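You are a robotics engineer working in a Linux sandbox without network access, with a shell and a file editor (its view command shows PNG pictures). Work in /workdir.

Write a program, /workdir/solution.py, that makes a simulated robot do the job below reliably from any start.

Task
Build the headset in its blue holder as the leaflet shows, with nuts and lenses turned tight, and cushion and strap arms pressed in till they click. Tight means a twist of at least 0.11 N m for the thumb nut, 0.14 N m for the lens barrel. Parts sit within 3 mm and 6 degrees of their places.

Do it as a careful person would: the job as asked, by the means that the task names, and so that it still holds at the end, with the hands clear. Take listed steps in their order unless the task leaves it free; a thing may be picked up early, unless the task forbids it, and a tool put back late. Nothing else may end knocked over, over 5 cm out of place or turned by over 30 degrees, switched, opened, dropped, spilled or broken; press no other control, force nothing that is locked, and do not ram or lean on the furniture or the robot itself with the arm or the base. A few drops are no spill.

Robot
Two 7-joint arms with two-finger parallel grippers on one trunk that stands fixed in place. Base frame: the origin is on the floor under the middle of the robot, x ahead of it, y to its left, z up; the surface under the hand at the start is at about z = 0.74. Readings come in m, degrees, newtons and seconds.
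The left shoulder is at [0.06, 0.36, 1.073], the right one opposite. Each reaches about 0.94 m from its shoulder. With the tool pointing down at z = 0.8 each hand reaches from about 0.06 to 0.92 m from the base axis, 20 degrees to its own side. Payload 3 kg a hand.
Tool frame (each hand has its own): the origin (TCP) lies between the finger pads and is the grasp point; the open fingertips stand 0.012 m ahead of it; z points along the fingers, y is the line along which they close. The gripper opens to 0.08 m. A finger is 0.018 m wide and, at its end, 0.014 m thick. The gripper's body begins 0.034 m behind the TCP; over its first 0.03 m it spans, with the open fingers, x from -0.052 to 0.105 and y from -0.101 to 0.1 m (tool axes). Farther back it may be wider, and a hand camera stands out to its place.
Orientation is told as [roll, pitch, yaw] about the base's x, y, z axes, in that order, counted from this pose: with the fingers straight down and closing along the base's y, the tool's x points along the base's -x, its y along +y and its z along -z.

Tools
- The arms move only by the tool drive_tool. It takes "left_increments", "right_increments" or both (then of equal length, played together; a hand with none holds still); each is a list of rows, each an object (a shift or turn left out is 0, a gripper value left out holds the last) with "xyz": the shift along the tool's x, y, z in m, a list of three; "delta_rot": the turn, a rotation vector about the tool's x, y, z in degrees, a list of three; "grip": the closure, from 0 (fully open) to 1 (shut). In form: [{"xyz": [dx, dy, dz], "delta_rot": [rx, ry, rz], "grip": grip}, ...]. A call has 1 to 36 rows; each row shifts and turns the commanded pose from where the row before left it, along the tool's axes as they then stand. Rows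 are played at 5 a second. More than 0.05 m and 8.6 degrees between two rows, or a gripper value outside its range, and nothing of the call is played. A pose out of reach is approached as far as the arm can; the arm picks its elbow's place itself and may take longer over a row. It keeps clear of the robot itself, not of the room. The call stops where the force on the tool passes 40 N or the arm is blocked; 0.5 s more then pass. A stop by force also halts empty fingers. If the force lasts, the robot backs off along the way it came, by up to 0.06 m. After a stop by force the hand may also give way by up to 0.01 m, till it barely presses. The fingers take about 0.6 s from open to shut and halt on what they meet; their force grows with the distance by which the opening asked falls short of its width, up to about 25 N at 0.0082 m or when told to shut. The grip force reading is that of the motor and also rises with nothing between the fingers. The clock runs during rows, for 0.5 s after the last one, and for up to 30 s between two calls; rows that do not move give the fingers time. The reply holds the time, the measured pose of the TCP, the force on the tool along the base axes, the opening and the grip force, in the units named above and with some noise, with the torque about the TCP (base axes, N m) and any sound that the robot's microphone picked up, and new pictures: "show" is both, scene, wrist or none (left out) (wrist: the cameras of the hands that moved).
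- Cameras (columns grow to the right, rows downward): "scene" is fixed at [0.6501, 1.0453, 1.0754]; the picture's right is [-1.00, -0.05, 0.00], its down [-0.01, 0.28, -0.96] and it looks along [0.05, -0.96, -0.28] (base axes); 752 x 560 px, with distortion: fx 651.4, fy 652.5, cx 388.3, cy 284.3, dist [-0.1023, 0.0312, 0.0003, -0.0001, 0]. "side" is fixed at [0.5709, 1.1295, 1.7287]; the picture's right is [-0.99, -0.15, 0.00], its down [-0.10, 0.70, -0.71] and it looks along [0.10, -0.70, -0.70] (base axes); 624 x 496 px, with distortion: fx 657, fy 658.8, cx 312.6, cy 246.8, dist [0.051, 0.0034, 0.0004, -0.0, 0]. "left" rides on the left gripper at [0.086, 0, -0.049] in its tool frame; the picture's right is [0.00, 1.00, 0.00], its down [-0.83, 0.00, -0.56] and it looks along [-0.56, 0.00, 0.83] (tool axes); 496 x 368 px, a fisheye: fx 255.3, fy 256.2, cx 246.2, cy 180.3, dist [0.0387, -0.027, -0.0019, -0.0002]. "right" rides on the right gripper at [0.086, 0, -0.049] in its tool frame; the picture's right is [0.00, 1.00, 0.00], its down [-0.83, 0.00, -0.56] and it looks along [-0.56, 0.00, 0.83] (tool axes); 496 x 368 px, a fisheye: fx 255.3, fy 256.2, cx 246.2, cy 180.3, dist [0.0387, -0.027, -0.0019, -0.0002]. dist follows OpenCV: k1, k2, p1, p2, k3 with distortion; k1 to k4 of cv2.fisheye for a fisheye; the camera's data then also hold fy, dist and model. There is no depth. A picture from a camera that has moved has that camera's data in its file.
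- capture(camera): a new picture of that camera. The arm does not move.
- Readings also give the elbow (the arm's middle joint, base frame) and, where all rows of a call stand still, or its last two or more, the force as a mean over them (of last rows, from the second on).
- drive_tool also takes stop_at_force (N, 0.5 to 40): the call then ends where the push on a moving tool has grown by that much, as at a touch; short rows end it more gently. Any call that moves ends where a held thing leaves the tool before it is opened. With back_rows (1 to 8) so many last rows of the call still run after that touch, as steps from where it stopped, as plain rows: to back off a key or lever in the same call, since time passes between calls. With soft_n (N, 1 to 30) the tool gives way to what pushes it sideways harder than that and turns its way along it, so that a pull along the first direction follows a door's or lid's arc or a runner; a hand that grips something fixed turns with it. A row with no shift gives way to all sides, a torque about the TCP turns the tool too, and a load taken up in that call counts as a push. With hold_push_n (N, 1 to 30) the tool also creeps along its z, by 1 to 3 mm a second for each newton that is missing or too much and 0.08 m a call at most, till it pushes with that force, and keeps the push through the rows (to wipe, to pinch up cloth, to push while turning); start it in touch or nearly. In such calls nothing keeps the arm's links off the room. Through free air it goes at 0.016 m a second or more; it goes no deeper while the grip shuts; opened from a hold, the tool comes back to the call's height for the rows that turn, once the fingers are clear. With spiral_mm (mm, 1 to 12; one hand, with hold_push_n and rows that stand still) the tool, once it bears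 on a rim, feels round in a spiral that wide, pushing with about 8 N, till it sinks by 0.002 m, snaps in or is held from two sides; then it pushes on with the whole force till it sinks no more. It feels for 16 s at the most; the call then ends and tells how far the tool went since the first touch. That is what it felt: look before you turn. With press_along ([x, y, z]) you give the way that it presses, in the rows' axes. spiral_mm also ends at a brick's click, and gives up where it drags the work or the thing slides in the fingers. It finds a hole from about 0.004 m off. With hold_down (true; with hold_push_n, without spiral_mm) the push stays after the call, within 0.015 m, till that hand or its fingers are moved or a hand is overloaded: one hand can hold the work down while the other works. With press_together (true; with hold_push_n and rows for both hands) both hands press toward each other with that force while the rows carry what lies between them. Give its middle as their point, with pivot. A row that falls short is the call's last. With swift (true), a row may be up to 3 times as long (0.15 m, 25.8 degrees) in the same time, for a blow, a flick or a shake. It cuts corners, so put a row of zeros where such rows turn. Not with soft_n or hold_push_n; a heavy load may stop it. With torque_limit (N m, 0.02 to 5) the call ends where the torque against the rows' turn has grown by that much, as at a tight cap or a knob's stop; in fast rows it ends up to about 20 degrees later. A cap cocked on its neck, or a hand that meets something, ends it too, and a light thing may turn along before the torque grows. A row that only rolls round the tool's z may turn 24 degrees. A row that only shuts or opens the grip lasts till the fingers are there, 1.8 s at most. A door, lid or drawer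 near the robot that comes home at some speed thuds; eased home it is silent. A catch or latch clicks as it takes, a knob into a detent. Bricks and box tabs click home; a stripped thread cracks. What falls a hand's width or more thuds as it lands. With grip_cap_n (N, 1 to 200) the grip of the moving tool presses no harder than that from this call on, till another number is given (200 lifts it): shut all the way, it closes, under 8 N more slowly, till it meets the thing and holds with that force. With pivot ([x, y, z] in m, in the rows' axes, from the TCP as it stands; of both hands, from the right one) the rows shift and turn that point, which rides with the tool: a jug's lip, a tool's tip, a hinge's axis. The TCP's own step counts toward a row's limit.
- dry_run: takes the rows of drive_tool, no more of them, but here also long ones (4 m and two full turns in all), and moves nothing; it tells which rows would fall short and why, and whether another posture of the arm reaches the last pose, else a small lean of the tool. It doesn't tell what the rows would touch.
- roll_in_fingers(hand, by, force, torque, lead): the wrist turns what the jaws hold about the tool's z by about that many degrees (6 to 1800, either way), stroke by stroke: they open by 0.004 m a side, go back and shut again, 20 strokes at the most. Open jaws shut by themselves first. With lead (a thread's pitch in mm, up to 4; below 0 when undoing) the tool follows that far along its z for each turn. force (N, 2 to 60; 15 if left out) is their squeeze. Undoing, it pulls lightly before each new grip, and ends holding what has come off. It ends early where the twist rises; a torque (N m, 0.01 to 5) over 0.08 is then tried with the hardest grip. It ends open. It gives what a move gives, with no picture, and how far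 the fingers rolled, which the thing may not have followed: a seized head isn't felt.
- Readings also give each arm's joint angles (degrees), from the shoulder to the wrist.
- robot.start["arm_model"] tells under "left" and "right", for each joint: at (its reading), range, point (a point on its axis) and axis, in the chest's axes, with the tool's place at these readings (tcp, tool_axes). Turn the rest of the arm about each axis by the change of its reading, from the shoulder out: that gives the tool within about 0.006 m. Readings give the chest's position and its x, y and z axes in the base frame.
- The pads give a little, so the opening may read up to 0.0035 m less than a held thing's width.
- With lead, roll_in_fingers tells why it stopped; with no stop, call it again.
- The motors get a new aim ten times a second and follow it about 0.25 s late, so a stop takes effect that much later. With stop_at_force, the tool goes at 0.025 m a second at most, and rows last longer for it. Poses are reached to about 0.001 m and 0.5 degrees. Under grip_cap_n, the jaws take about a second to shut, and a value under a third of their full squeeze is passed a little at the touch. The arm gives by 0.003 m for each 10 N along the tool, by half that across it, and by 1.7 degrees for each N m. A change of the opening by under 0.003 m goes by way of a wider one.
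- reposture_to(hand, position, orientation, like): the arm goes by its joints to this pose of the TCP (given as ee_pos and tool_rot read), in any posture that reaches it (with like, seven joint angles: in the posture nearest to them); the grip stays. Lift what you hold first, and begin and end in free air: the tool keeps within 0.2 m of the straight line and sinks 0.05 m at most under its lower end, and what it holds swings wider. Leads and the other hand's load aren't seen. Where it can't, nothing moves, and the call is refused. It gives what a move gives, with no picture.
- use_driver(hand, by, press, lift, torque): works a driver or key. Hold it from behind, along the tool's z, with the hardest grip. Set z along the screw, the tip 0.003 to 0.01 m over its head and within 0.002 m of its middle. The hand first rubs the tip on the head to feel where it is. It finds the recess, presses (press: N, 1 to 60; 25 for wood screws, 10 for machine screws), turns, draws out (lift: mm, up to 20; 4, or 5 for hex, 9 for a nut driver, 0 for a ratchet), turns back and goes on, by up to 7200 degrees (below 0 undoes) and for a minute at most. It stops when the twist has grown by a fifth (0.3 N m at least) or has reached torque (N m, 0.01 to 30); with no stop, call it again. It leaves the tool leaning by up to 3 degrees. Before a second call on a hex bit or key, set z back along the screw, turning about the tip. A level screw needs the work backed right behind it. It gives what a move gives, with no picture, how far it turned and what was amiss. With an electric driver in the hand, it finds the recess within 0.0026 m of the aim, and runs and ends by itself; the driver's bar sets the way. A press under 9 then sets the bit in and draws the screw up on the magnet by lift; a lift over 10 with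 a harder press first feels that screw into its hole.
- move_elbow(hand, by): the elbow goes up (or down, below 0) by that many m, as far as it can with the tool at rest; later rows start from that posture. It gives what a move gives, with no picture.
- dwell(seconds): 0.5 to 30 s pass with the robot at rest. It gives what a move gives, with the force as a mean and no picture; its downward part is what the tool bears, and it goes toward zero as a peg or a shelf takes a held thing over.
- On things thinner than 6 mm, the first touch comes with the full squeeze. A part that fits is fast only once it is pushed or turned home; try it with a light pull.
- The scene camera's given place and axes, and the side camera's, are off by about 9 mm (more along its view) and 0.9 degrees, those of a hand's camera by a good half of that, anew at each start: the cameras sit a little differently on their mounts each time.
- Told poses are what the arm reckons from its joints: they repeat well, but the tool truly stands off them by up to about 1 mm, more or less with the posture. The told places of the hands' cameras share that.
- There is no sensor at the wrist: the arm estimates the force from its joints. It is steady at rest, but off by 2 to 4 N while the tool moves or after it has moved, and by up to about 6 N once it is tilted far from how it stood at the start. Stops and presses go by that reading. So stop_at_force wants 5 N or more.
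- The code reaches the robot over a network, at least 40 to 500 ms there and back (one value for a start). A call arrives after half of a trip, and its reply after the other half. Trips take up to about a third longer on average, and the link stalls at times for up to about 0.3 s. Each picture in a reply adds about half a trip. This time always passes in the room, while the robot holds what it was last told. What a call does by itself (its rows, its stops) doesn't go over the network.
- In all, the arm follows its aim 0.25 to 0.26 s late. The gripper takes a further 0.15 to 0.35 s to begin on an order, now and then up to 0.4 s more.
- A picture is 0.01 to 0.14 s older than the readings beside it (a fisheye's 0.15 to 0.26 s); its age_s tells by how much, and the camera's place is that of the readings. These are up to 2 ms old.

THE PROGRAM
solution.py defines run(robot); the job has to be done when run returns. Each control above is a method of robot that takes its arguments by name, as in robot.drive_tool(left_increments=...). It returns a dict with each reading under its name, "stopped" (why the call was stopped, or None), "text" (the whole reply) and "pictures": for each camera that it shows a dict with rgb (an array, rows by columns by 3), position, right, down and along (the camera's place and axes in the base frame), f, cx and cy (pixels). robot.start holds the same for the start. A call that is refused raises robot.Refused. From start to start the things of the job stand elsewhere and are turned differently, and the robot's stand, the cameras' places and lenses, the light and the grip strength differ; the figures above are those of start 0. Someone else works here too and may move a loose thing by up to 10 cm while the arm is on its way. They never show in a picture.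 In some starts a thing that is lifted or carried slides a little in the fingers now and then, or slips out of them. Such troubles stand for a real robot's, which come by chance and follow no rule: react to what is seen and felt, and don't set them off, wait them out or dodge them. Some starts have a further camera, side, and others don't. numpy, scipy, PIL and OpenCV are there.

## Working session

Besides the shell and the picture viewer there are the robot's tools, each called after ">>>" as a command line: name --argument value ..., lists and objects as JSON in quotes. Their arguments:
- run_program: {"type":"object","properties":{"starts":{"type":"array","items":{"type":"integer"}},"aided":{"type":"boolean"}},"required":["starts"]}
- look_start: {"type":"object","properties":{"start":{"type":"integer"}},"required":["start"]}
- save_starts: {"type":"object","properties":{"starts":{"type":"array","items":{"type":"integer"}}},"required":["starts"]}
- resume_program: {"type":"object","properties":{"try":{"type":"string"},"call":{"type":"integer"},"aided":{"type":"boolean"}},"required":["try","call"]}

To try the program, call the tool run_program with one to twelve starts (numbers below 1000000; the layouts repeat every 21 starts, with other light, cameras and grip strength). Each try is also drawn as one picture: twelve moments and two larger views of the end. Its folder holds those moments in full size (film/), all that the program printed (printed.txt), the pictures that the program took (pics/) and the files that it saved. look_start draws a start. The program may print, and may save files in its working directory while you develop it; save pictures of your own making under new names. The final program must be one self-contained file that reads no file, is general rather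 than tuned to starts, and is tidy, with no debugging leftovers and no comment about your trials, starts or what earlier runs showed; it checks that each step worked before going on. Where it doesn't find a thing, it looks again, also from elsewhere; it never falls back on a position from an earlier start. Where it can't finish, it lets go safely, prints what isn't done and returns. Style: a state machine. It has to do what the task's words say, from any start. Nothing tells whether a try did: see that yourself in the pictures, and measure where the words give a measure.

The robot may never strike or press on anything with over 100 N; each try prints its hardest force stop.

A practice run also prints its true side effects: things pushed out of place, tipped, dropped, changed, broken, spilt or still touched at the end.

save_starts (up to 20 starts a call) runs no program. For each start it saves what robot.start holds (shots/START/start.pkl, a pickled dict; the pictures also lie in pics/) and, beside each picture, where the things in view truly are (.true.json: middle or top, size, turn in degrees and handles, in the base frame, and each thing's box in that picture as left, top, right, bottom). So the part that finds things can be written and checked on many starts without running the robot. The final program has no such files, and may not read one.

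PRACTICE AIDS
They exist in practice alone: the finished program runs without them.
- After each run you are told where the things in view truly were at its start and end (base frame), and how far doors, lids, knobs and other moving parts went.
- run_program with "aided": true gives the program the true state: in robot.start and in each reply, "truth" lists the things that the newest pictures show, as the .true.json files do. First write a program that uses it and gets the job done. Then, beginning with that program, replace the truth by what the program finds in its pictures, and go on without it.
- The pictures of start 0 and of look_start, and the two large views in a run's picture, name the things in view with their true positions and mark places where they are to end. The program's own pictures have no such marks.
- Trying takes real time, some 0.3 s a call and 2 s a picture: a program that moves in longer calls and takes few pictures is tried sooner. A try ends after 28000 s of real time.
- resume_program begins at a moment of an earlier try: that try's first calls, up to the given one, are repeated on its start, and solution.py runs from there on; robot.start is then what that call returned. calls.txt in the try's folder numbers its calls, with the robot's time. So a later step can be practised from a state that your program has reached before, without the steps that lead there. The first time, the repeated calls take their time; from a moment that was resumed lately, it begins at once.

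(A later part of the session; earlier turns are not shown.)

```bash
cd /workdir && sed -n 561,1100p solution.py
```

```text
        slants = [yaw + way * skew for yaw in yaws for way in (-1, 1)]
        grasps += pinches(spots, slants, (width + 2 * FINGER_HALF * s) / c, (floor,), (0, 20, 40, 50),
                          cost=20 + skew / 5, firm=False)
    return grasps


def turning(shape, width, yaws, spin, landing, out, floor, tilts=(45, -25), closing=CROSSWISE):
    """Grasps, some way out from a part's middle, that turn it about the line along which they close.

    It lies turned by one angle about that line, and is let go at another. Where the two are the
    same, the part is only brought to where it can be turned.
    """
    grasps, cost = [], landing / 20 + 14 * (landing == spin)
    for yaw, tilt in itertools.product(yaws, tilts):
        lies, lands = (resting(shape, [0, angle, 0], yaw) for angle in (spin, landing))
        for grasp in pinches([(out, 0)], closing if landing == spin else (180 * (tilt < 0),), width,
                             (floor, floor + 3), (tilt,), tilt):
            grasps.append(Grasp(inverse(lies) @ grasp.pose, width, 2 * grasp.cost + cost, False, lands))
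    return grasps


def righting(shape, width, yaws, floor=1.5, out=0.0):
    """Grasps that tip a part from its side onto its foot, and from its back onto its side.

    A flat one is taken some way out, since it has to be turned farther to stay on its side.
    """
    from_back = (96, out, 1.5, (50, -25)) if out else (110, 2.5, 1.5)
    return (turning(shape, width, yaws, 90, 20, 2.5, floor) + turning(shape, width, yaws, 90, 90, 0, floor, (0, 30))
            + turning(shape, shape.height, yaws, 90, 90, 0, floor, (0, 30), LENGTHWISE)
            + turning(shape, width, yaws, 180, *from_back) + turning(shape, width, yaws, 180, 180, 0, 1.5, (0, 30)))


def overturning(shape, floor):
    """Grasps that stand a long plate up from its back, so far that it falls onto its foot."""
    return (turning(shape, 56, CROSSWISE, 180, 68, 68, floor, (50,))
            + [grasp for out in (0, 55) for grasp in turning(shape, 56, CROSSWISE, 180, 180, out, floor, (0, 30))])


def toppling(shape):
    """Grasps that lay a long part over when it stands on its edge."""
    lies, lands = resting(shape, ON_EDGE), resting(shape, [61, 0, 0])
    return [Grasp(inverse(lies) @ grasp.pose, grasp.width, grasp.cost, False, lands)
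            for grasp in pinches(grid(10, 0, 60, 0, 3, 1), (0, 180), shape.height, (16,), (0,))]


def round_grasps(width, floor):
    """Grasps of a round part from every side. Only an upright tool can screw it in."""
    return (pinches(MIDDLE, ALL_ROUND, width, (floor,), (0,), 0)
            + pinches(MIDDLE, ALL_ROUND, width, (floor,), (20, 30, 40, 50), 0, firm=False))


class Kind:
    """What parts of one sort share.

    hover is how far over its seat such a part is lined up, and proud how far over its seat it comes
    to bear before it is screwed or clicked home. One that rocks tips in the fingers at a light touch.
    spins are the ways it can lie after a fall.
    """

    def __init__(self, name, shape, grasps, hover, proud=0.0, thread=None, rocks=False, spins=ANY_WAY):
        self.name, self.shape, self.grasps = name, shape, grasps
        self.hover, self.proud, self.thread, self.rocks, self.spins = hover, proud, thread, rocks, spins


class Place:
    """A place in the headset: the kind of part it takes, and its seat in the headset's frame.

    presses are the ways to set the fingertips on a part that has to click home there.
    """

    def __init__(self, name, kind, seat, presses=()):
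        self.name, self.kind, self.seat, self.presses = name, kind, seat, presses
        self.filled = False


class Part:
    """A part that isn't fitted yet: where it was last seen, and the grasps that it may be taken with.

    refuted are the poses in which a hand came for it in vain since it was last held.
    """

    def __init__(self, kind):
        self.kind, self.pose, self.grasps, self.moves = kind, None, kind.grasps, 0
        self.refuted = []

    @property
    def middle(self):
        return apply(self.pose, self.kind.shape.middle)

    @property
    def tipped(self):
        return tilt_of(self.pose) > 60

    def fit_grasps(self):
        return self.grasps if self.tipped else [grasp for grasp in self.grasps if grasp.landing is None]

    def distrust(self, failed):
        """Counts a failure against a grasp and those that are much like it."""
        def alike(grasp):
            return distance(grasp.pose, failed.pose) < 8 and grasp.pose[:3, 1] @ failed.pose[:3, 1] > 0.95

        self.grasps = [grasp._replace(cost=grasp.cost + 2 * alike(grasp)) for grasp in self.grasps]


def camera_kind():
    shape = camera_shape()
    grasps = pinches(MIDDLE, SQUARE, 16, (6, 8, 11)) + skewed(SQUARE, 16, 6) + righting(shape, 16, SQUARE)
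    return Kind('camera module', shape, grasps, 14)


def board_kind():
    shape = board_shape()
    grasps = (pinches(MIDDLE, LENGTHWISE, 16, (4.5, 6)) + pinches(MIDDLE, CROSSWISE, 32, (6.5,), cost=2.0, firm=False)
              + overturning(shape, 2.5))
    return Kind('main board', shape, grasps, 49, spins=(ON_FOOT, ON_BACK))


def battery_kind():
    shape = battery_shape()
    grasps = (pinches([(-11, 0), (11, 0)], CROSSWISE, 36, (4.7,), cost=0.2) + pinches(MIDDLE, CROSSWISE, 36, (4.7,))
              + pinches(MIDDLE, LENGTHWISE, 48, (4.7,)) + skewed(CROSSWISE, 36, 2.5)
              + righting(shape, 36, CROSSWISE, 26, 15) + righting(shape, 48, LENGTHWISE, 18, 13))
    return Kind('battery', shape, grasps, 9, spins=(*ANY_WAY, ON_EDGE))


def fan_kind():
    shape = fan_shape()
    grasps = (pinches([(-11, 0), (11, 0)], CROSSWISE, 40, (4.7,), cost=0.3) + pinches(MIDDLE, SQUARE, 40, (4.7,))
              + pinches([(0, -11), (0, 11)], LENGTHWISE, 40, (4.7,), cost=0.3) + skewed(SQUARE, 40, 2.5)
              + righting(shape, 40, SQUARE, 20, 13))
    return Kind('fan', shape, grasps, 9)


def carrier_kind():
    shape = carrier_shape()
    grasps = (pinches(MIDDLE, CROSSWISE, 56, (6.5,))
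              + pinches([(-20, 0), (20, 0)], CROSSWISE, 56, (8,), cost=2.0, firm=False)
              + pinches([(-45, 0), (45, 0), (-70, 0), (70, 0)], CROSSWISE, 56, (7,), cost=4.0, firm=False)
              + pinches(MIDDLE, LENGTHWISE, 19, (14.8,), cost=5.0, firm=False)
              + overturning(shape, 1.0))
    return Kind('screen carrier', shape, grasps, 47, rocks=True, spins=(ON_FOOT, ON_BACK))


def screen_kind():
    shape = screen_shape()
    grasps = pinches(MIDDLE, SQUARE, 44, (4.5,)) + skewed(SQUARE, 44, 2.5) + righting(shape, 44, SQUARE, 24, 14)
    return Kind('eye screen', shape, grasps, 9)


def housing_kind():
    on_walls = (0, 46.5), (-45, -46.5), (45, -46.5)
    grasps = (pinches([(0, EYE[1])], LENGTHWISE, 25, (21.5,), best_tilt=0)
              + pinches(on_walls, CROSSWISE, 3, (27.5,), best_tilt=0, cost=5.0, firm=False)
              + pinches([(-98, 0), (98, 0)], LENGTHWISE, 18, (27.5,), best_tilt=0, cost=6.0, firm=False))
    return Kind('visor housing', housing_shape(), grasps, 24, spins=(ON_FOOT,))


def nut_kind():
    shape = nut_shape()
    grasps = round_grasps(16, 9.4) + righting(shape, 16, ALL_ROUND)
    return Kind('thumb nut', shape, grasps, 17, 5.0, Thread(2250, 0.135))


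def lens_kind():
    shape = lens_shape()
    grasps = round_grasps(49, 11) + righting(shape, 49, ALL_ROUND, 16.5, 7)
    return Kind('lens barrel', shape, grasps, 14, 2.0, Thread(90, 0.25))


def cushion_kind():
    grasps = (pinches([(0, 41)], CROSSWISE, 13, (15, 20), best_tilt=0)
              + pinches([(-85, 0), (85, 0)], LENGTHWISE, 13, (35,), best_tilt=0, cost=2.0))
    return Kind('face cushion', cushion_shape(), grasps, 24, 1.2, spins=(ON_FOOT,))


def strap_kind():
    shape = strap_shape()
    grasps = (pinches([(20, 0), (30, 0), (40, 0)], (0,), 24.5, (2,), (40, 45, 50), best_tilt=45)
              + pinches([(5, 0), (-12, 0), (22, 0)], CROSSWISE, 24.5, (3, 7.2), (0, 20), 0, firm=False)
              + pinches([(-30, 0), (37, 0), (50, 0)], CROSSWISE, 24.5, (3, 7.2), (0, 20, 40), 0, 1.5, False)
              + pinches([(-50, 0)], CROSSWISE, 18, (3,), (0, 20, 40), 0, 3.0, False)
              + skewed(CROSSWISE, 24.5, 3, ((-10, 0), (30, 0)), (20, 40)) + toppling(shape))
    return Kind('strap arm', shape, grasps, 26, 1.5, spins=(ON_FOOT, ON_EDGE, (0, -90, 0)))


def leaflet_places():
    """The places of the headset in the order of the leaflet."""
    camera, screen, nut, lens, strap = camera_kind(), screen_kind(), nut_kind(), lens_kind(), strap_kind()
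    sides = (('left', -1), ('right', 1))
    standing = frame(turn([0, -90, 0]), [-SOCKET + 5.6, 0, 91.5])
    return [
        *(Place(f'{name} camera module', camera, placed(side * POCKET[0], POCKET[1], 12)) for name, side in sides),
        Place('main board', board_kind(), placed(0, PLATE, 15.4)),
        Place('fan', fan_kind(), placed(BAY, PLATE, 17.9)),
        Place('battery', battery_kind(), placed(-BAY, PLATE, 17.6)),
        Place('screen carrier', carrier_kind(), placed(0, PLATE, 17.6)),
        *(Place(f'{name} eye screen', screen, placed(side * EYE[0], EYE[1], 32.3)) for name, side in sides),
        Place('visor housing', housing_kind(), placed(0, 0, 21.4)),
        *(Place(f'{name} thumb nut', nut, placed(side * STUD, 0, 47.5)) for name, side in sides),
        *(Place(f'{name} lens barrel', lens, placed(side * EYE[0], EYE[1], 45.9)) for name, side in sides),
        Place('face cushion', cushion_kind(), placed(0, 0, 50.7),
              pinches(MIDDLE, (38, 142, 218, 322), 80, (89,), (0, 10, 20), 0)),
        *(Place(f'{name} strap arm', strap, placed(yaw=90 + 90 * side) @ standing,
                pinches([(side * SOCKET, 0)], SQUARE, 0, (152,), (0, 10, 20), 0)) for name, side in sides)]


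# ---------------------------------------------------------------- seeing

GAMMA = 2.2
# Colours as logarithms of brightness, red to green and blue to green, all against the bench's:
# where the colour lies when it is dull, where when it glares, and how far it scatters.
COLOURS = {
    'bench': ((-0.5, -0.01, 0.01), (0.2, 0.0, 0.0), (0.12, 0.025, 0.03)),
    'blue': ((-0.6, -0.34, 0.39), (-0.05, -0.2, 0.22), (0.2, 0.05, 0.06)),
    'brass': ((-0.65, 0.25, -1.3), (0.45, 0.06, -0.2), (0.3, 0.05, 0.13)),
    'dark': ((-1.9, -0.04, 0.07), (-0.55, -0.04, 0.07), (0.2, 0.06, 0.07)),
    'foam': ((-0.5, -0.05, 0.09), (-0.05, -0.05, 0.09), (0.15, 0.03, 0.04)),
    'green': ((-0.75, -0.72, -0.28), (-0.25, -0.3, -0.1), (0.25, 0.1, 0.08)),
    'grey': ((-0.15, -0.05, 0.09), (0.25, -0.05, 0.08), (0.12, 0.025, 0.03)),
    'label': ((-0.1, -0.05, 0.08), (0.6, -0.01, 0.02), (0.1, 0.03, 0.04)),
    'navy': ((-1.4, -0.26, 0.6), (-0.5, -0.08, 0.2), (0.3, 0.07, 0.08)),
    'orange': ((-0.45, 0.38, -0.46), (0.1, 0.2, -0.16), (0.22, 0.05, 0.07)),
    'teal': ((-0.85, -0.26, 0.16), (0.1, -0.16, 0.12), (0.2, 0.05, 0.05)),
    'white': ((0.2, -0.03, 0.05), (0.6, 0.0, 0.0), (0.1, 0.04, 0.05)),
}
BENCH_Z = 740.0
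BENCH_LOW, BENCH_HIGH = np.array([490.0, -650.0]), np.array([1000.0, 750.0])


def plane_points(low, high, step, z):
    """A level grid of points, indexed by x and y."""
    x, y = np.meshgrid(np.arange(low[0], high[0], step), np.arange(low[1], high[1], step), indexing='ij')
    return np.stack([x, y, np.full(x.shape, z)], -1)


def gripper_boxes(width):
    """The gripper as boxes in the tool's frame, each a low and a high corner; fingers first."""
    boxes = []
    for side in (-1, 1):
        for half, inner, outer, back, tip in ((9, 0, 14.5, -4, 12), (9.5, 8, 19, -12, -4),
                                              (10, 12, 24, -20, -12), (10.5, 0, 27.5, -34, -20)):
            ys = sorted([side * (width / 2 + inner), side * (width / 2 + outer)])
            boxes.append(((-half, ys[0], back), (half, ys[1], tip)))
    boxes += [((-23, -102, -110), (23, 102, -34)), ((-53, -18, -84), (-23, 18, -43)),
              ((74, -17, -84), (113, 17, -47))]
    return np.array(boxes, float)


class View:
    """A picture of a hand's camera, with where it was taken from and the things known to cover the bench."""

    def __init__(self, picture, tool, mount, width, covers=()):
        self.picture, self.tool, self.width, self.covers = picture, tool, width, covers
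        self.rgb = np.ascontiguousarray(picture['rgb'])
        self.smooth = cv2.GaussianBlur((self.rgb.astype(np.float32) / 255) ** GAMMA, (0, 0), 0.6)
        self.focal = np.array([picture['f'], picture.get('fy', picture['f'])])
        self.centre = np.array([picture['cx'], picture['cy']])
        self.remount(mount)
        self.tones, self.maps = None, {}

    def likeness(self, colour, shade=0.0):
        """A map of how much the picture looks like one of the colours, from 0 to 1; a shade may darken it."""
        if self.tones is None:
            logs = np.log(cv2.GaussianBlur(self.rgb.astype(np.float32), (0, 0), 0.7) + 6)
            tones = np.dstack([logs.mean(-1), logs[..., 0] - logs[..., 1], logs[..., 2] - logs[..., 1]])
            points = plane_points(BENCH_LOW + [20, 170], BENCH_HIGH - [20, 170], 8, BENCH_Z).reshape(-1, 3)
            points = points[self.shows(points, self.covers)]
            points = points[np.argsort(np.linalg.norm(points - self.eye, axis=1))[:2500]]
            bench = self.sample(tones, self.project(points)[None])[0] if len(points) else tones[180]
            self.tones = tones - np.median(bench, 0)
        if (colour, shade) not in self.maps:
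            dull, glaring, scatter = np.array(COLOURS[colour], np.float32)
            off, span = (self.tones - dull) / scatter, (glaring - dull) / scatter
            off -= np.clip(off @ span / (span @ span), 0, 1)[..., None] * span
            off[..., 0] -= np.clip(off[..., 0], -shade / scatter[0], 0)
            self.maps[colour, shade] = 1 / (1 + np.sum(off * off, -1) / 6) ** 3
        return self.maps[colour, shade]

    def colour_match(self, shape, pose, others=(), fitted=False):
        """How well the colours of a thing at this pose are borne out. A fitted one lies in the hand's shadow."""
        shares, averted = [], pose[2, 2] < 0.5 and unit(apply(inverse(pose), self.eye))[2] < 0.4
        for colour, points in (averted and shape.body or shape.swatches).items():
            if not (fitted and colour == 'bench'):
                points = apply(pose, points)
                values = self.sample(self.likeness(colour, 0.5 * fitted), self.project(points)[None])[0]
                shares.append(np.where(self.shows(points, others), values, 0.25).mean())
        return float(np.prod(shares) ** (1 / len(shares)))

    def slants(self):
        """A blurred map of the edges in the picture, as the products of their normals' parts."""
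        logs = np.log(self.smooth.mean(-1) + 0.01)
        x, y = cv2.Sobel(logs, -1, 1, 0), cv2.Sobel(logs, -1, 0, 1)
        return cv2.GaussianBlur(np.dstack([x * x, 2 * x * y, y * y]) / (x * x + y * y + 1.0)[..., None], (0, 0), 1.8)

    def rough_match(self, shape, axes, origins):
        """For many poses of a thing at once, how well its colours and its edges show, as a logarithm."""
        def pixels(points):
            return self.project(origins[:, None] + points @ axes.transpose(0, 2, 1))

        def colours(swatches):
            return np.mean([np.log(self.sample(self.likeness(colour, 0.3), pixels(np.array(points))).mean(1) + 0.1)
                            for colour, points in swatches.items() if colour != 'bench'], 0)

        eyes = (self.eye - origins)[:, None] @ axes
        match = colours(shape.swatches)
        if shape.body:
            match = np.where(unit(eyes)[:, 0, 2] < 0.4, colours(shape.body), match)
        some = np.random.default_rng(0).choice(len(shape.points), 120, p=shape.weights / shape.weights.sum())
        points, faces = shape.points[some], shape.faces[some]
        facing = np.einsum('npj,pkj->npk', eyes - points, faces)
        seen, there = (facing[..., 0] >= 0) & (facing[..., 1] <= 0), pixels(points)
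        x, y = np.moveaxis(unit(pixels(points + shape.tangents[some]) - there), -1, 0)
        edges = np.sum(self.sample(self.slants, there) * np.dstack([y * y, -x * y, x * x]), -1)
        return match + np.log(np.sum(edges * seen, 1) / (seen.sum(1) + 1) + 0.05)

    def remount(self, mount):
        self.mount = mount
        self.camera = self.tool @ mount
        self.eye = self.camera[:3, 3]

    def project(self, points):
        q = (points - self.eye) @ self.camera[:3, :3]
        r = np.maximum(np.hypot(q[..., 0], q[..., 1]), 1e-9)
        angle = np.minimum(np.arctan2(r, q[..., 2]), 1.35)
        k, square = self.picture['dist'], angle * angle
        bent = angle * (1 + square * (k[0] + square * (k[1] + square * (k[2] + square * k[3]))))
        return q[..., :2] * (bent / r)[..., None] * self.focal + self.centre

    def sample(self, image, pixels):
        pixels = pixels.astype(np.float32)
        return cv2.remap(image, pixels[..., 0], pixels[..., 1], cv2.INTER_LINEAR, borderMode=cv2.BORDER_REPLICATE)

    def shows(self, points, things=()):
        """Which points are in the picture and hidden neither by the gripper nor by the things."""
        pixels = self.project(points)
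        seen = np.all((pixels > 5) & (pixels < np.array(self.rgb.shape[1::-1]) - 6), -1)
        seen &= np.linalg.norm((pixels - self.centre) / self.focal, axis=-1) < 1.0
        eye = self.mount[:3, 3]
        way = apply(inverse(self.tool), points) - eye
        way = np.where(np.abs(way) < 1e-6, 1e-6, way)
        for low, high in gripper_boxes(self.width)[:9]:
            a, b = (low - 1.2 - eye) / way, (high + 1.2 - eye) / way
            enter, leave = np.minimum(a, b).max(-1), np.maximum(a, b).min(-1)
            seen &= ~((enter < leave) & (enter < 1) & (leave > 0))
        for shape, pose in things:
            back = inverse(pose)
            seen[seen] = ~shape.hides(apply(back, points[seen]), apply(back, self.eye))
        return seen

    def edges(self, things, others=()):
        """The edge samples of the things that are in view: points, tangents, signs, weights."""
        found = []
        for shape, pose in things:
            to_eye = apply(inverse(pose), self.eye) - shape.points
            facing = np.einsum('nkj,nj->nk', shape.faces, to_eye)
            keep = (facing[:, 0] >= 0) & (facing[:, 1] <= 0)
            keep &= np.abs(np.sum(unit(to_eye) * shape.tangents, 1)) < 0.96
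            points = apply(pose, shape.points + shape.bulges * unit(np.cross(shape.tangents, to_eye)))
            keep[keep] = self.shows(points[keep], list(things) + list(others))
            found.append(np.c_[points, shape.tangents @ pose[:3, :3].T, shape.signs, shape.weights][keep])
        return np.concatenate(found)

    def profiles(self, edges, reach):
        """The picture's contrast across each edge sample, at every half pixel out to the reach."""
        pixels = self.project(edges[:, :3])
        along = unit(self.project(edges[:, :3] + 0.5 * edges[:, 3:6]) - pixels)
        across = np.c_[along[:, 1], -along[:, 0]]
        steps = np.arange(-reach - 0.5, reach + 0.6, 0.5)
        line = pixels[:, None] + steps[None, :, None] * across[:, None]
        colour = sum(self.sample(self.smooth, line + k * along[:, None]) for k in (-1.2, 0, 1.2)) / 3
        slope = colour[:, 2:] - colour[:, :-2]
        bright = slope.mean(-1)
        hue = np.linalg.norm(slope - bright[..., None], axis=-1)
        sign = edges[:, 6:7]
        contrast = np.where(sign == 0, np.hypot(bright, hue), np.maximum(sign * bright, 0))
        level = colour[:, 1:-1].mean(-1) ** (1 / GAMMA)
        strength = contrast / (contrast + GAMMA * level ** (GAMMA - 1) * (0.004 + 0.025 * level) + 1e-6)
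        return across, contrast, strength

    def measure(self, edges, reach, about):
        """How far each edge sample moves across itself, in pixels, for each motion of a frame; and its profiles."""
        across, contrast, strength = self.profiles(edges, reach)
        points = edges[:, :3]
        pixels = self.project(points)
        gradient = np.stack([np.sum((self.project(points + 0.1 * axis) - pixels) * across, 1) / 0.1
                             for axis in about[:3, :3].T], 1)
        return np.c_[gradient, np.radians(np.cross(apply(inverse(about), points), gradient))], contrast, strength


class Views(list):
    """Several views that serve as one. Each edge sample ends with the number of its view."""

    def edges(self, things, others=()):
        found = [view.edges(things, others) for view in self]
        return np.concatenate([np.c_[edges, np.full(len(edges), number)] for number, edges in enumerate(found)])

    def measure(self, edges, reach, about):
        numbers = edges[:, -1].astype(int)
        found = [self[number].measure(edges[numbers == number], reach, about) for number in np.unique(numbers)]
        return [np.concatenate(arrays) for arrays in zip(*found)]

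    def colour_match(self, shape, pose, others=(), fitted=False):
        return float(np.mean([view.colour_match(shape, pose, others, fitted) for view in self]))


def nearest_peaks(contrast, strength):
    """For each profile, the offset in pixels of its best peak near the middle, and its strength."""
    offsets = (np.arange(contrast.shape[1]) - contrast.shape[1] // 2) * 0.5
    peak = (contrast[:, 1:-1] >= contrast[:, :-2]) & (contrast[:, 1:-1] > contrast[:, 2:])
    merit = peak * strength[:, 1:-1] * np.exp(-0.5 * (offsets[1:-1] / 1.6) ** 2)
    best, rows = merit.argmax(1) + 1, np.arange(len(contrast))
    before, at, after = (contrast[rows, best + k] for k in (-1, 0, 1))
    fine = 0.25 * (before - after) / np.minimum(before - 2 * at + after, -1e-6)
    return offsets[best] + np.clip(fine, -0.25, 0.25), strength[rows, best] * (merit.max(1) > 0)


GUESSES = special.ndtri(qmc.Halton(6, seed=0).random(2000).clip(0.01, 0.99)) * 1.2
Fit = collections.namedtuple('Fit', 'change support count information')


def align(view, things, about, sigma, others=(), search=True):
    """The common motion of the things that best lays their edges on those in the picture.

    sigma is the expected shift along and turn about each axis of the frame 'about'. The result's
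    change is that motion in the base frame, its support the share of edges that were found.
    """
    sigma = np.array(sigma, float)
    edges = view.edges(things, others)
    if len(edges) < 8:
        return Fit(np.eye(4), 0.0, 0, np.zeros((6, 6)))

    def moved(six):
        change = about @ motion(six) @ inverse(about)
        return change, np.c_[apply(change, edges[:, :3]), edges[:, 3:6] @ change[:3, :3].T, edges[:, 6:]]

    six = np.zeros(6)
    for scale in (1.0, 0.45, 0.18) if search else ():
        now = moved(six)[1][::max(1, len(edges) // 200)]
        rates, _, strength = view.measure(now, 20, about)
        step = scale * math.sqrt(np.mean(np.sum((rates * sigma) ** 2, 1)))
        strength = ndimage.gaussian_filter1d(strength ** 2, max(0.5, 0.5 * step), axis=1)
        tries = np.r_[np.zeros((1, 6)), GUESSES * sigma * scale]
        cells = np.clip(np.rint(2 * tries @ rates.T).astype(int) + 40, 0, 80)
        merit = strength[np.arange(len(now)), cells] @ now[:, 7] / now[:, 7].sum()
        six = six + tries[np.argmax(merit - 0.002 * np.sum(((six + tries) / sigma) ** 2, 1))]
    if search:
        change = moved(six)[0]
        edges = view.edges([(shape, change @ pose) for shape, pose in things], others)
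        if len(edges) < 8:
            return Fit(np.eye(4), 0.0, 0, np.zeros((6, 6)))
        edges = moved(six_of(inverse(motion(six))))[1]
    for tolerance in 1.5, 1.0, 0.7, 0.5, 0.5:
        change, now = moved(six)
        rates, contrast, strength = view.measure(now, 4, about)
        offsets, strength = nearest_peaks(contrast, strength)
        rates = np.c_[rates, now[:, 6]]
        bloom, extra = 0.0, np.zeros(7)
        for _ in range(3):
            weights = now[:, 7] * strength ** 2 / (1 + ((offsets - rates @ extra) / tolerance) ** 2) ** 2
            weights = weights * 3.0 / (1 + len(now) / 150)
            information = rates.T @ (rates * weights[:, None])
            prior = 1 / np.r_[sigma, 0.3] ** 2
            extra = np.linalg.solve(information + np.diag(prior),
                                    rates.T @ (weights * offsets) - prior * np.r_[six, bloom])
        six = six + extra[:6]
    found = strength * np.exp(-0.5 * ((offsets - rates @ extra) / 0.7) ** 2)
    support = float(np.average(found, weights=now[:, 7]))
    shared = np.outer(information[:6, 6], information[6, :6]) / (information[6, 6] + prior[6])
    return Fit(moved(six)[0], support, len(now), information[:6, :6] - shared)


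def colour_peaks(view, shape, z, low, high, count, yaws):
    """The upright poses between two corners of the bench where a thing's colours match best."""
    step = 2.0 if shape.radius < 40 else 3.5
    rim = int((shape.radius + 20) / step) + 2
    low, high = np.maximum(low, view.eye[:2] - 520), np.minimum(high, view.eye[:2] + 520)
    if np.any(high - low < 2 * step):
        return []
    cells = plane_points(low - rim * step, high + rim * step, step, z)
    size = np.array(cells.shape[:2]) - 2 * rim
    seen = view.shows(cells[::3, ::3].reshape(-1, 3)).reshape(cells[::3, ::3].shape[:2])
    seen = np.repeat(np.repeat(seen, 3, 0), 3, 1)[:cells.shape[0], :cells.shape[1]]
    layers = {}
    for colour, points in shape.swatches.items():
        for height in {point[2] for point in points}:
            values = view.sample(view.likeness(colour), view.project(cells + [0, 0, height]))
            layers[colour, height] = np.where(seen, values, np.float32(0.15))
    yaws = np.arange(*yaws or (0, max(shape.period, 1)), min(15.0, math.degrees(1.6 * step / shape.radius)))
    best, best_yaw = np.zeros(size, np.float32), np.zeros(size)
    for yaw in yaws:
        match = np.ones(size, np.float32)
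        for colour, points in shape.swatches.items():
            total = np.zeros(size, np.float32)
            for (i, j), point in zip(np.rint(apply(placed(yaw=yaw), points)[:, :2] / step).astype(int) + rim, points):
                total += layers[colour, point[2]][i:i + size[0], j:j + size[1]]
            match *= total / len(points)
        best_yaw[match > best] = yaw
        best = np.maximum(best, match)
    best = cv2.GaussianBlur(best, (0, 0), 0.8) ** (1 / len(shape.swatches))
    peaks = []
    for _ in range(count):
        i, j = np.unravel_index(best.argmax(), size)
        if best[i, j] < 0.3:
            break
        peaks.append(placed(*cells[i + rim, j + rim], best_yaw[i, j]))
        cv2.circle(best, (int(j), int(i)), int(min(shape.radius + 5, 30) / step), 0, -1)
    return peaks


Sighting = collections.namedtuple('Sighting', 'merit pose')
LYING, TUMBLED = (2.5, 2.5, 0.3, 0.1, 0.1, 5.0), (3.0, 3.0, 3.0, 4.0, 4.0, 4.0)


def on_bench(pose):
    """Whether a pose is that of a thing that stands upright on the bare bench."""
    return np.allclose(pose[2], [0, 0, 1, BENCH_Z])


def lying(shape, pose, doubt):
    """How far off a thing that lies at a pose may be, along and about each axis."""
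    swing = min(5.0, math.degrees(doubt / shape.radius))
    if on_bench(pose):
        return doubt, doubt, 0.3, 0.1, 0.1, swing if shape.period else 0.01
    return np.repeat([doubt, swing], 3) / 2


def sighting(view, shape, guess, sigma, others=()):
    """A thing's pose near a guess, and how well its edges and colours bear it out."""
    sigma = np.array(sigma, float)
    sigma[5] = min(sigma[5], math.degrees(sigma[0] / shape.radius)) if shape.period else 0.01
    fit = align(view, [(shape, guess)], guess, sigma, others)
    pose = fit.change @ guess
    return Sighting(fit.support * view.colour_match(shape, pose, others), pose)


def sightings(view, shape, z, low=BENCH_LOW, high=BENCH_HIGH, count=3, sigma=LYING, others=(), yaws=None):
    """Where the picture shows such a thing lying between two corners of the bench, best first."""
    turns = [0] if yaws else {0: [0], 90: [0, 22, 45, 67], 180: [0], 360: [0, 180]}[shape.period]
    found = [max((sighting(view, shape, guess @ placed(yaw=yaw), sigma, others) for yaw in turns),
```

```bash
cd /workdir && sed -n 1101,1540p solution.py
```

```text
                 key=lambda seen: seen.merit) for guess in colour_peaks(view, shape, z, low, high, count, yaws)]
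    return sorted(found, key=lambda seen: -seen.merit)


def relief(things):
    """A map of how high the things reach, a cell to two millimetres, without their thin ridges."""
    heights = np.full((800, 600), BENCH_Z, np.float32)
    tops = [[apply(pose, np.c_[ring, np.full(len(ring), high)]) for ring in (outline, *holes)]
            for shape, pose in things for _, high, outline, holes in shape.prisms]
    for rings in sorted(tops, key=lambda rings: rings[0][:, 2].max()):
        cells = [np.rint(ring[:, :2] / 2 + [0, 400]).astype(np.int32) for ring in rings]
        cv2.fillPoly(heights, cells, rings[0][:, 2].max())
    return cv2.erode(heights, np.ones((3, 3)))


def clues(views, shape, spin, spot, reach, others, loose, twins):
    """The poses near a spot that the views roughly bear out: turned by a spin, and if loose with any lean.

    twins are the middles of what would be mistaken for the thing.
    A guess is the place of the middle, the gap to what lies below, two leans and a turn.
    """
    random, solid = np.random.default_rng(0), solid_points(shape)
    corners = np.r_[solid[spatial.ConvexHull(solid).vertices], solid[::math.ceil(len(solid) / 40)]]
    freedom, heights = np.array([1, 1, loose, loose, loose, 1]), relief(others)

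    def ground(points):
        return views[0].sample(heights, points[..., :2] / 2 + [0, 400])

    def poses(guesses):
        lean, yaw = (Rotation.from_rotvec(guesses[:, 3:] * axes, degrees=True) for axes in ((1, 1, 0), UP))
        axes = (lean * yaw).as_matrix() @ turn(spin)
        origins = np.c_[guesses[:, :2] - axes[:, :2] @ shape.middle, np.zeros(len(axes))]
        points = origins[:, None] + corners @ axes.transpose(0, 2, 1)
        origins[:, 2] = (ground(points) - points[..., 2]).max(1) + np.abs(guesses[:, 2])
        return axes, origins

    def merits(guesses):
        axes, origins = poses(guesses)
        match = np.mean([view.rough_match(shape, axes, origins) for view in views], 0)
        taken = sum(np.linalg.norm(guesses[:, :2] - twin[:2], axis=1) < 13 for twin in twins)
        astray = np.sum((guesses[:, :2] - spot[:2]) ** 2, 1) / reach ** 2
        off_bench = ground(guesses[None])[0] < BENCH_Z - 0.5
        awry = 0.003 * np.abs(guesses[:, 2]) + 0.001 * np.hypot(guesses[:, 3], guesses[:, 4])
        return match - taken - 0.3 * astray - 1.5 * off_bench - awry

    count = round((2000 + 100 * reach) * (1 if loose else 0.3))
    guesses = random.uniform(-1, 1, (count, 6)) * [reach, reach, 1, 60, 60, 180] * freedom + [*spot[:2], 0, 0, 0, 0]
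    guesses[:, 2] = 20 * guesses[:, 2] ** 3
    guesses[:, 3:5] *= random.random((count, 1))
    guesses = guesses[np.argsort(-merits(guesses))]
    for scale in 1, 0.8, 0.6, 0.4, 0.25, 0.12:
        kept = round(scale * count / 30) + 10
        steps = scale * random.normal(size=(kept, 20, 6)) * [6, 6, 3, *[min(20, 500 / shape.radius)] * 3] * freedom
        steps[:, 0] = 0
        tries = guesses[:kept, None] + steps
        found = merits(tries.reshape(-1, 6)).reshape(kept, -1)
        guesses = tries[np.arange(kept), found.argmax(1)][np.argsort(-found.max(1))]
    distinct = []
    for pose in map(frame, *poses(guesses)):
        if all(np.linalg.norm(apply(pose - other, corners), axis=1).mean() > 8 for other in distinct):
            distinct.append(pose)
    return distinct[:6]


def tumbled_sighting(views, shape, spins, spot, reach, others, seats, refuted):
    """How a thing lies near a spot, by several views: turned by one of the spins, and maybe leaning on other things.

    Unless its faces differ in colour, the colours only tell where it lies, and the edges how. Its empty
    seats may look like its back. Poses like those that are refuted give way to a close second.
    """
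    def trust(pose):
        return 0.75 ** sum(math.dist(apply(pose, shape.middle), apply(old, shape.middle)) < 8
                           and abs(tilt_of(pose) - tilt_of(old)) < 20 for old in refuted)

    solid, seen, colours = solid_points(shape), [], []
    for spin, loose in itertools.product(spins, (False, True)):
        alike = [pose for other, pose in others if other is shape] + (seats if spin == ON_BACK else [])
        twins = [apply(pose, shape.middle) for pose in alike]
        for guess in clues(views, shape, spin, spot, reach, others, loose, twins):
            about = frame(np.eye(3), apply(guess, shape.middle))
            fit = align(views, [(shape, guess)], about, TUMBLED if loose else LYING, others)
            pose = (fit.change @ about if loose else levelled(fit.change @ about, about[2, 3])) @ inverse(about) @ guess
            points = apply(pose, solid)
            free, over = room(np.maximum(points, [-np.inf, -np.inf, BENCH_Z + 3]), others), points[:, 2].min() - BENCH_Z
            mistaken = any(math.dist(apply(pose, shape.middle), twin) < 8.5 for twin in twins)
            odd = max(-free / 3.5, -over / 6, min(free, over) / 10, max(0.33, free / 12) * loose, 2 * mistaken)
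            astray = math.dist(about[:2, 3], spot[:2]) / reach
            seen.append(Sighting(fit.support / (1 + odd ** 2 + 0.3 * astray ** 2), pose))
            colours.append(views.colour_match(shape, pose, others, True) ** 0.5)
    if not shape.body:
        middles = [apply(pose, shape.middle) for _, pose in seen]
        colours = np.max((spatial.distance.cdist(middles, middles) < 10) * colours, 1)
    merits = np.multiply([sight.merit for sight in seen], colours)
    best = np.argmax(merits * [trust(sight.pose) for sight in seen])
    merit, pose = merits[best], seen[best].pose
    flat = levelled(pose, BENCH_Z)
    upright = np.abs(apply(pose - flat, solid)).max() < 4.5 and room(apply(raised(flat, 3), solid), others) > 1
    return Sighting(merit, flat if upright else pose)


# ---------------------------------------------------------------- the arms

MOUNT = frame(np.stack([(0, 1, 0), unit(np.array([-0.8267, 0, -0.5626])), unit(np.array([-0.5626, 0, 0.8267]))], 1),
              [86, 0, -49])
WRIST = 207.0
WIDEST = 80.0
STILL = {'xyz': [0, 0, 0]}
RESTING_JOINTS = [-29, 12, 0, 108, 0, 60, -29]


class Dropped(Exception):
    """The part has left the fingers."""


class Blocked(Exception):
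    """An arm did not get where it was sent, or its order was refused."""


def swing_and_twist(pose):
    """A tool's attitude as the lean of its axis from straight down, and the turn before that lean."""
    axis = np.cross([0, 0, -1.0], pose[:3, 2])
    swing = unit(axis) * math.degrees(math.atan2(np.linalg.norm(axis), -pose[2, 2]))
    return swing, yaw_of(turn(swing).T @ pose[:3, :3] @ DOWN)


def attitude(swing, twist):
    return turn(swing) @ turn([0, 0, twist]) @ DOWN


def closure(opening):
    return float(np.clip(1 - opening / WIDEST, 0, 1))


def straight(start, end, step, turn_step=6.0):
    """Poses along the straight way between two poses, without the first."""
    spin = turn_of(start[:3, :3].T @ end[:3, :3])
    count = max(1, math.ceil(distance(start, end) / step), math.ceil(np.linalg.norm(spin) / turn_step))
    return [frame(start[:3, :3] @ turn(spin * s), start[:3, 3] * (1 - s) + end[:3, 3] * s)
            for s in np.arange(1, count + 1) / count]


def row_between(start, end):
    step = six_of(inverse(start) @ end)
    return {'xyz': (step[:3] / 1000).tolist(), 'delta_rot': step[3:].tolist()}


def rolls(angle):
    """Rows that roll a tool about its own axis and let it come to rest."""
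    count = math.ceil(abs(angle) / 23.5)
    return [{'delta_rot': [0, 0, angle / count]} for _ in range(count)] + [STILL]


class Arm:
    """One arm with its gripper and camera. Both arms share the newest readings.

    The joints stick and slip by a few tenths of a millimetre. So rows count from the aim, the
    pose that the arm is held to, which follows the readings only in part.
    """

    def __init__(self, robot, hand, readings):
        self.robot, self.hand, self.readings = robot, hand, readings
        self.side = 1 if hand == 'left' else -1
        self.shoulder = np.array(readings['chest position']) * 1000 + [60, self.side * 360, 0]
        self.rest = frame(DOWN, [600, self.side * 660, 1020])
        self.mount, self.covers = MOUNT, ()
        self.aim = self.pose
        self.clicked = self.loaded = False

    @property
    def pose(self):
        axes = Rotation.from_euler('xyz', self.readings[self.hand + '_tool_rot'], degrees=True).as_matrix()
        return frame(axes @ DOWN, np.array(self.readings[self.hand + '_ee_pos']) * 1000)

    @property
    def width(self):
        return self.readings[self.hand + '_width'] * 1000

    @property
    def tangled(self):
        """Whether the shoulder has swung round toward the end of its range."""
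        return abs(self.readings[self.hand + '_joint angles'][0]) > 100

    def spare_reach(self, pose):
        """How much farther the wrist could be from the shoulder."""
        way = self.shoulder - apply(pose, [0, 0, -WRIST])
        along = way @ pose[:3, 2]
        return 719 - math.hypot(along, math.sqrt(max(way @ way - along * along, 0)) - 88)

    def spare_bend(self, pose):
        """How much farther, roughly, the wrist could bend the tool outward."""
        x, y, z = apply(pose, [0, 0, -WRIST]) - self.shoulder
        outward = math.degrees(math.asin(pose[:2, 2] @ unit([x, y])))
        return 0.136 * math.hypot(x, y) + 0.095 * z - 0.94 * outward - 8.5

    def twist(self, pose):
        """The tool's turn about its axis, and how far that is from the middle of the wrist's range."""
        x, y, _ = apply(pose, [0, 0, -WRIST]) - self.shoulder
        middle = math.degrees(math.atan2(y, x)) - self.side * 45
        off = wrap(swing_and_twist(pose)[1] - middle)
        return middle + off, off

    def spare_twist(self, pose):
        return 164 - abs(self.twist(pose)[1])

    def arc(self, start, end, finer):
        """Poses from one pose to another, so many to a row, that keep the wrist in its range and on a straight way."""
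        swings = np.array([swing_and_twist(pose)[0] for pose in (start, end)])
        twists = np.array([self.twist(pose)[0] for pose in (start, end)])
        wrists = np.array([apply(pose, [0, 0, -WRIST]) for pose in (start, end)])
        turning = abs(twists[1] - twists[0]) + np.linalg.norm(swings[1] - swings[0])
        count = max(1, math.ceil((distance(start, end) + 1.5 * np.linalg.norm(swings[1] - swings[0])) / 35),
                    math.ceil(turning / 7.5))
        poses = []
        for s in np.linspace(0, 1, finer * count + 1):
            mix = np.array([1 - s, s])
            axes = attitude(mix @ swings, mix @ twists)
            x, y, _ = mix @ wrists + WRIST * axes[:, 2]
            poses.append(frame(axes, [x, y, mix @ [start[2, 3], end[2, 3]]]))
        return poses

    def call(self, control, **arguments):
        try:
            reply = getattr(self.robot, control)(**arguments)
        except self.robot.Refused as refusal:
            raise Blocked() from refusal
        self.readings.update(reply)
        self.clicked |= 'snap' in reply['text'] or 'click' in reply['text']
        self.aim = self.pose
        return reply

    def drive(self, rows, **options):
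        """Plays rows; tells why they stopped short, or None."""
        for first in range(0, len(rows), 36):
            aim = self.aim
            reply = self.call('drive_tool', **{self.hand + '_increments': rows[first:first + 36]}, **options)
            if self.loaded and (self.width < 0.5 or 'left the' in str(reply['stopped'])):
                self.loaded = False
                raise Dropped()
            if reply['stopped'] or 'out of reach' in reply['text']:
                return reply['stopped'] or 'out of reach'
            for row in rows[first:first + 36]:
                aim = aim @ motion(np.r_[np.array(row.get('xyz', NOWHERE)) * 1000, row.get('delta_rot', NOWHERE)])
            error = six_of(inverse(aim) @ self.pose)
            self.aim = aim @ motion(0.4 * error) if np.abs(error).max() < 1.3 else aim
        return None

    def settle(self):
        """Takes the drift of a long way out of the aim. The tool has to be in free air."""
        error = six_of(inverse(self.aim) @ self.pose)
        self.aim = self.aim @ motion(error - np.clip(error, -0.5, 0.5))

    def follow(self, poses, grips=None, **options):
        """Goes through the poses, with new openings at some."""
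        rows = [row_between(a, b) for a, b in itertools.pairwise([self.aim] + poses)] + [dict(STILL)]
        for index, opening in (grips or {}).items():
            rows[index]['grip'] = closure(opening)
        return self.drive(rows, **options)

    def move(self, pose, step=15.0, **options):
        return self.follow(straight(self.aim, pose, step), **options)

    def rise(self, height):
        """Goes straight up, and toward the shoulder where the arm is too short for that."""
        pose = raised(self.pose, height)
        inward = unit((self.shoulder - pose[:3, 3]) * [1, 1, 0])
        return self.move(shifted(pose, inward * max(0, 3 - self.spare_reach(pose))))

    def untangle(self):
        """Goes up, and by the joints into the posture of rest."""
        self.rise(self.rest[2, 3] - self.pose[2, 3])
        self.call('reposture_to', hand=self.hand, position=(self.rest[:3, 3] / 1000).tolist(), orientation=[0, 0, 0],
                  like=RESTING_JOINTS)

    def set_opening(self, opening):
        self.loaded = False
        self.drive([{'grip': closure(opening)}, STILL])

    def stroke(self, start, opening, angle=0.0, squeeze=None):
        """Opens and winds back to a pose on the same axis; then grips and rolls forward by an angle."""
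        wind = self.twist(self.aim)[0] - self.twist(start)[0]
        rows = [{'grip': closure(opening)}, row_between(self.aim, start @ placed(yaw=-wind))] + rolls(wind)
        if angle:
            rows += [{'grip': closure(squeeze)}, STILL] + rolls(angle)
        return self.drive(rows)

    def view(self, picture):
        told = Rotation.from_matrix(np.stack([picture[axis] for axis in ('right', 'down', 'along')], 1))
        tool = frame(told.as_matrix() @ MOUNT[:3, :3].T, self.pose[:3, 3])
        return View(picture, tool, self.mount, self.width, self.covers)

    def look(self):
        return self.view(self.robot.capture(camera=self.hand)['pictures'][self.hand])

    def viewpoint(self, target, yaw, tilt, gap):
        """The tool's pose that has the target in the middle of the picture, a gap from the camera."""
        axes = turn([0, 0, yaw]) @ turn([0, tilt, 0]) @ DOWN
        return frame(axes, target - axes @ apply(MOUNT, [0, 0, gap]))


def calibrate(arm, views, shape, guess):
    """Sets the camera's true mount from views of one thing on the bench; gives that thing's pose, or None."""
    pose, doubt = guess, np.array([8, 8, 8, 0.6, 0.6, 2])
    wobble = np.diag(np.array([0.3, 0.3, 0.3, 0.06, 0.06, 0.06]) ** 2)
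    for share in 1, 0.6, 0.35, 0.15, 0.15:
        seen = []
        for view in views:
            view.remount(arm.mount)
            fits = (align(view, [(shape, pose)], pose, doubt * scale) for scale in {share, 0.15})
            fit = max(fits, key=lambda fit: fit.support)
            if fit.support > (0.3 if share > 0.5 else 0.5):
                weight = inverse(inverse(fit.information + 1e-3 * np.eye(6)) + wobble) * fit.support ** 2 * 2
                seen.append((view.tool, inverse(view.camera) @ fit.change @ pose, np.linalg.cholesky(weight).T))
        if len(seen) < 3 and share < 0.5:
            return None
        level = levelled(pose, BENCH_Z)

        def errors(x):
            mount, back = MOUNT @ motion(x[:6]), inverse(level @ motion(x[6:]))
            return np.concatenate([root @ six_of(back @ tool @ mount @ there) for tool, there, root in seen]
                                  + [x / [6, 6, 10, 0.7, 0.7, 0.7, 20, 20, 0.4, 0.08, 0.08, 5]])

        x = optimize.least_squares(errors, np.zeros(12), loss='soft_l1', f_scale=2.0).x
        arm.mount, pose = MOUNT @ motion(x[:6]), level @ motion(x[6:])
    for view in views:
        view.remount(arm.mount)
    return levelled(pose, BENCH_Z)


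# ---------------------------------------------------------------- planning

BACK_OF_BENCH = 1050.0
LOOK_HEIGHT = 45.0
RELEASE_GAP = 5.0

# An arm with a grasp, how wide its fingers come, and what speaks against it.
Hold = collections.namedtuple('Hold', 'cost arm grasp opening')
# A hold that takes a part to a goal, which is its seat or a free spot on the way there.
Plan = collections.namedtuple('Plan', 'cost arm grasp opening goal final')


def box_points(low, high, spacing):
    """Points on the surface of a box."""
    axes = [np.linspace(a, b, max(2, math.ceil((b - a) / spacing) + 1)) for a, b in zip(low, high)]
    points = np.stack(np.meshgrid(*axes), -1).reshape(-1, 3)
    return points[np.any((points == low) | (points == high), 1)]


@functools.cache
def gripper_balls(opening):
    """The gripper and wrist as small balls in the tool's frame: their middles and radii."""
    boxes = gripper_boxes(opening)
    fingers = np.concatenate([box_points(low, high, 4.6) for low, high in boxes[:8]])
    body = np.concatenate([box_points(low, high, 12) for low, high in boxes[8:]])
    wrist = box_points(np.array([-45, -45, -200]), np.array([45, 45, -110]), 30)
    radii = np.repeat([0.0, 5.0, 15.0], [len(fingers), len(body), len(wrist)])
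    return np.concatenate([fingers, body, wrist]), radii


def gripper_room(tool, opening, things, enough=4.0):
    """The least distance from the gripper to the things, the bench and what stands at its back."""
    points, radii = gripper_balls(round(opening))
    points = apply(tool, points)
    free = np.minimum(points[:, 2] - BENCH_Z + 0.5, BACK_OF_BENCH - points[:, 0]) - radii
    return room(points, things, radii, min(enough, float(free.min())))


def drawn_back(tool, by):
    """A tool's pose on its way to a grasp: as far upward as is square to the line along which it closes."""
    return shifted(tool, by * unit(np.cross(tool[:3, 1], np.cross(UP, tool[:3, 1]))))


def strain(arm, tool, rise):
    """What it costs an arm to work between a pose and some way over it; infinite if it can't."""
    reach = min(arm.spare_reach(tool), arm.spare_reach(raised(tool, rise)))
    if reach < 2 or tool[2, 2] > -0.45 or (twist := arm.spare_twist(tool)) < 10 or (bend := arm.spare_bend(tool)) < 5:
        return math.inf
    return max(0, 35 - reach) ** 2 / 300 + max(0, 30 - twist) / 10 + max(0, 20 - bend) / 5


def pick_hold(arm, shape, grasp, pose, things):
    """How an arm would take a loose part with a grasp, or None."""
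    tool, holds = pose @ grasp.pose, []
    cost = strain(arm, tool, LOOK_HEIGHT + 25)
    for gap, extra in ((14, 0.0), (9, 0.5), (5, 1.5)) if cost < math.inf else ():
        opening = min(WIDEST, grasp.width + gap)
        free = gripper_room(tool, opening, things)
        if free >= 0.7 and gripper_room(tool, opening, [(shape, pose)]) >= 0.5:
            holds.append(Hold(cost + extra + 0.4 * (4 - free) + 1.5 * max(0, 1.8 - free), arm, grasp, opening))
            if free > 3:
                break
    return min(holds, key=lambda hold: hold.cost, default=None)


def pick_holds(arms, part, things):
    """All ways to take a part, the best first."""
    holds = (pick_hold(arm, part.kind.shape, grasp, part.pose, things) for arm in arms for grasp in part.fit_grasps())
    return sorted(filter(None, holds), key=lambda hold: hold.cost + hold.grasp.cost)


def drop_cost(arm, kind, grasp, goal, things, final, limit=math.inf):
    """What it costs an arm to bring a part to a goal with a grasp and let go; infinite from a limit on."""
    if final and not grasp.firm:
        return math.inf
    tool, screwing = goal @ grasp.pose, final and kind.thread
    cost = strain(arm, tool, kind.hover + 25)
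    if screwing and cost < limit:
        cost = 2 * cost + max(0, 80 - arm.spare_twist(tool)) / 10
    if cost >= limit or screwing and any(
            gripper_room(tool @ placed(yaw=yaw), 1.55 * grasp.width, things) <= 1 for yaw in (0, 25, 50)):
        return math.inf
    free = min(gripper_room(tool, grasp.width + gap, things) for gap in (0, RELEASE_GAP))
    cost += max(0, 3 - free) * 0.6
    return cost if cost < limit and free >= 0.7 else math.inf


def free_roll(arm, tool, width, things):
    """The angles between which an upright tool can roll about a round part and open from it."""
    limits = []
    for way in -5, 5:
        angle = 0
        while abs(angle) < 280:
            pose = tool @ placed(yaw=angle + way)
            if arm.spare_twist(pose) < 28 or min(gripper_room(pose, width * k, things) for k in (1.0, 1.55)) < 1.0:
                break
            angle += way
        limits.append(angle)
    return limits


def equivalents(shape, pose, step=15):
    """The poses in which a part looks the same."""
    return [pose @ placed(yaw=yaw) for yaw in range(0, 360, shape.period or step)]


def direct_plan(holds, kind, seat, things):
    """The best way straight to the seat, or None."""
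    best, limit, hopeless = None, math.inf, set()
    for hold in holds:
        cost = hold.cost + hold.grasp.cost
        if cost < limit and hold.grasp.firm and hold.arm not in hopeless:
```

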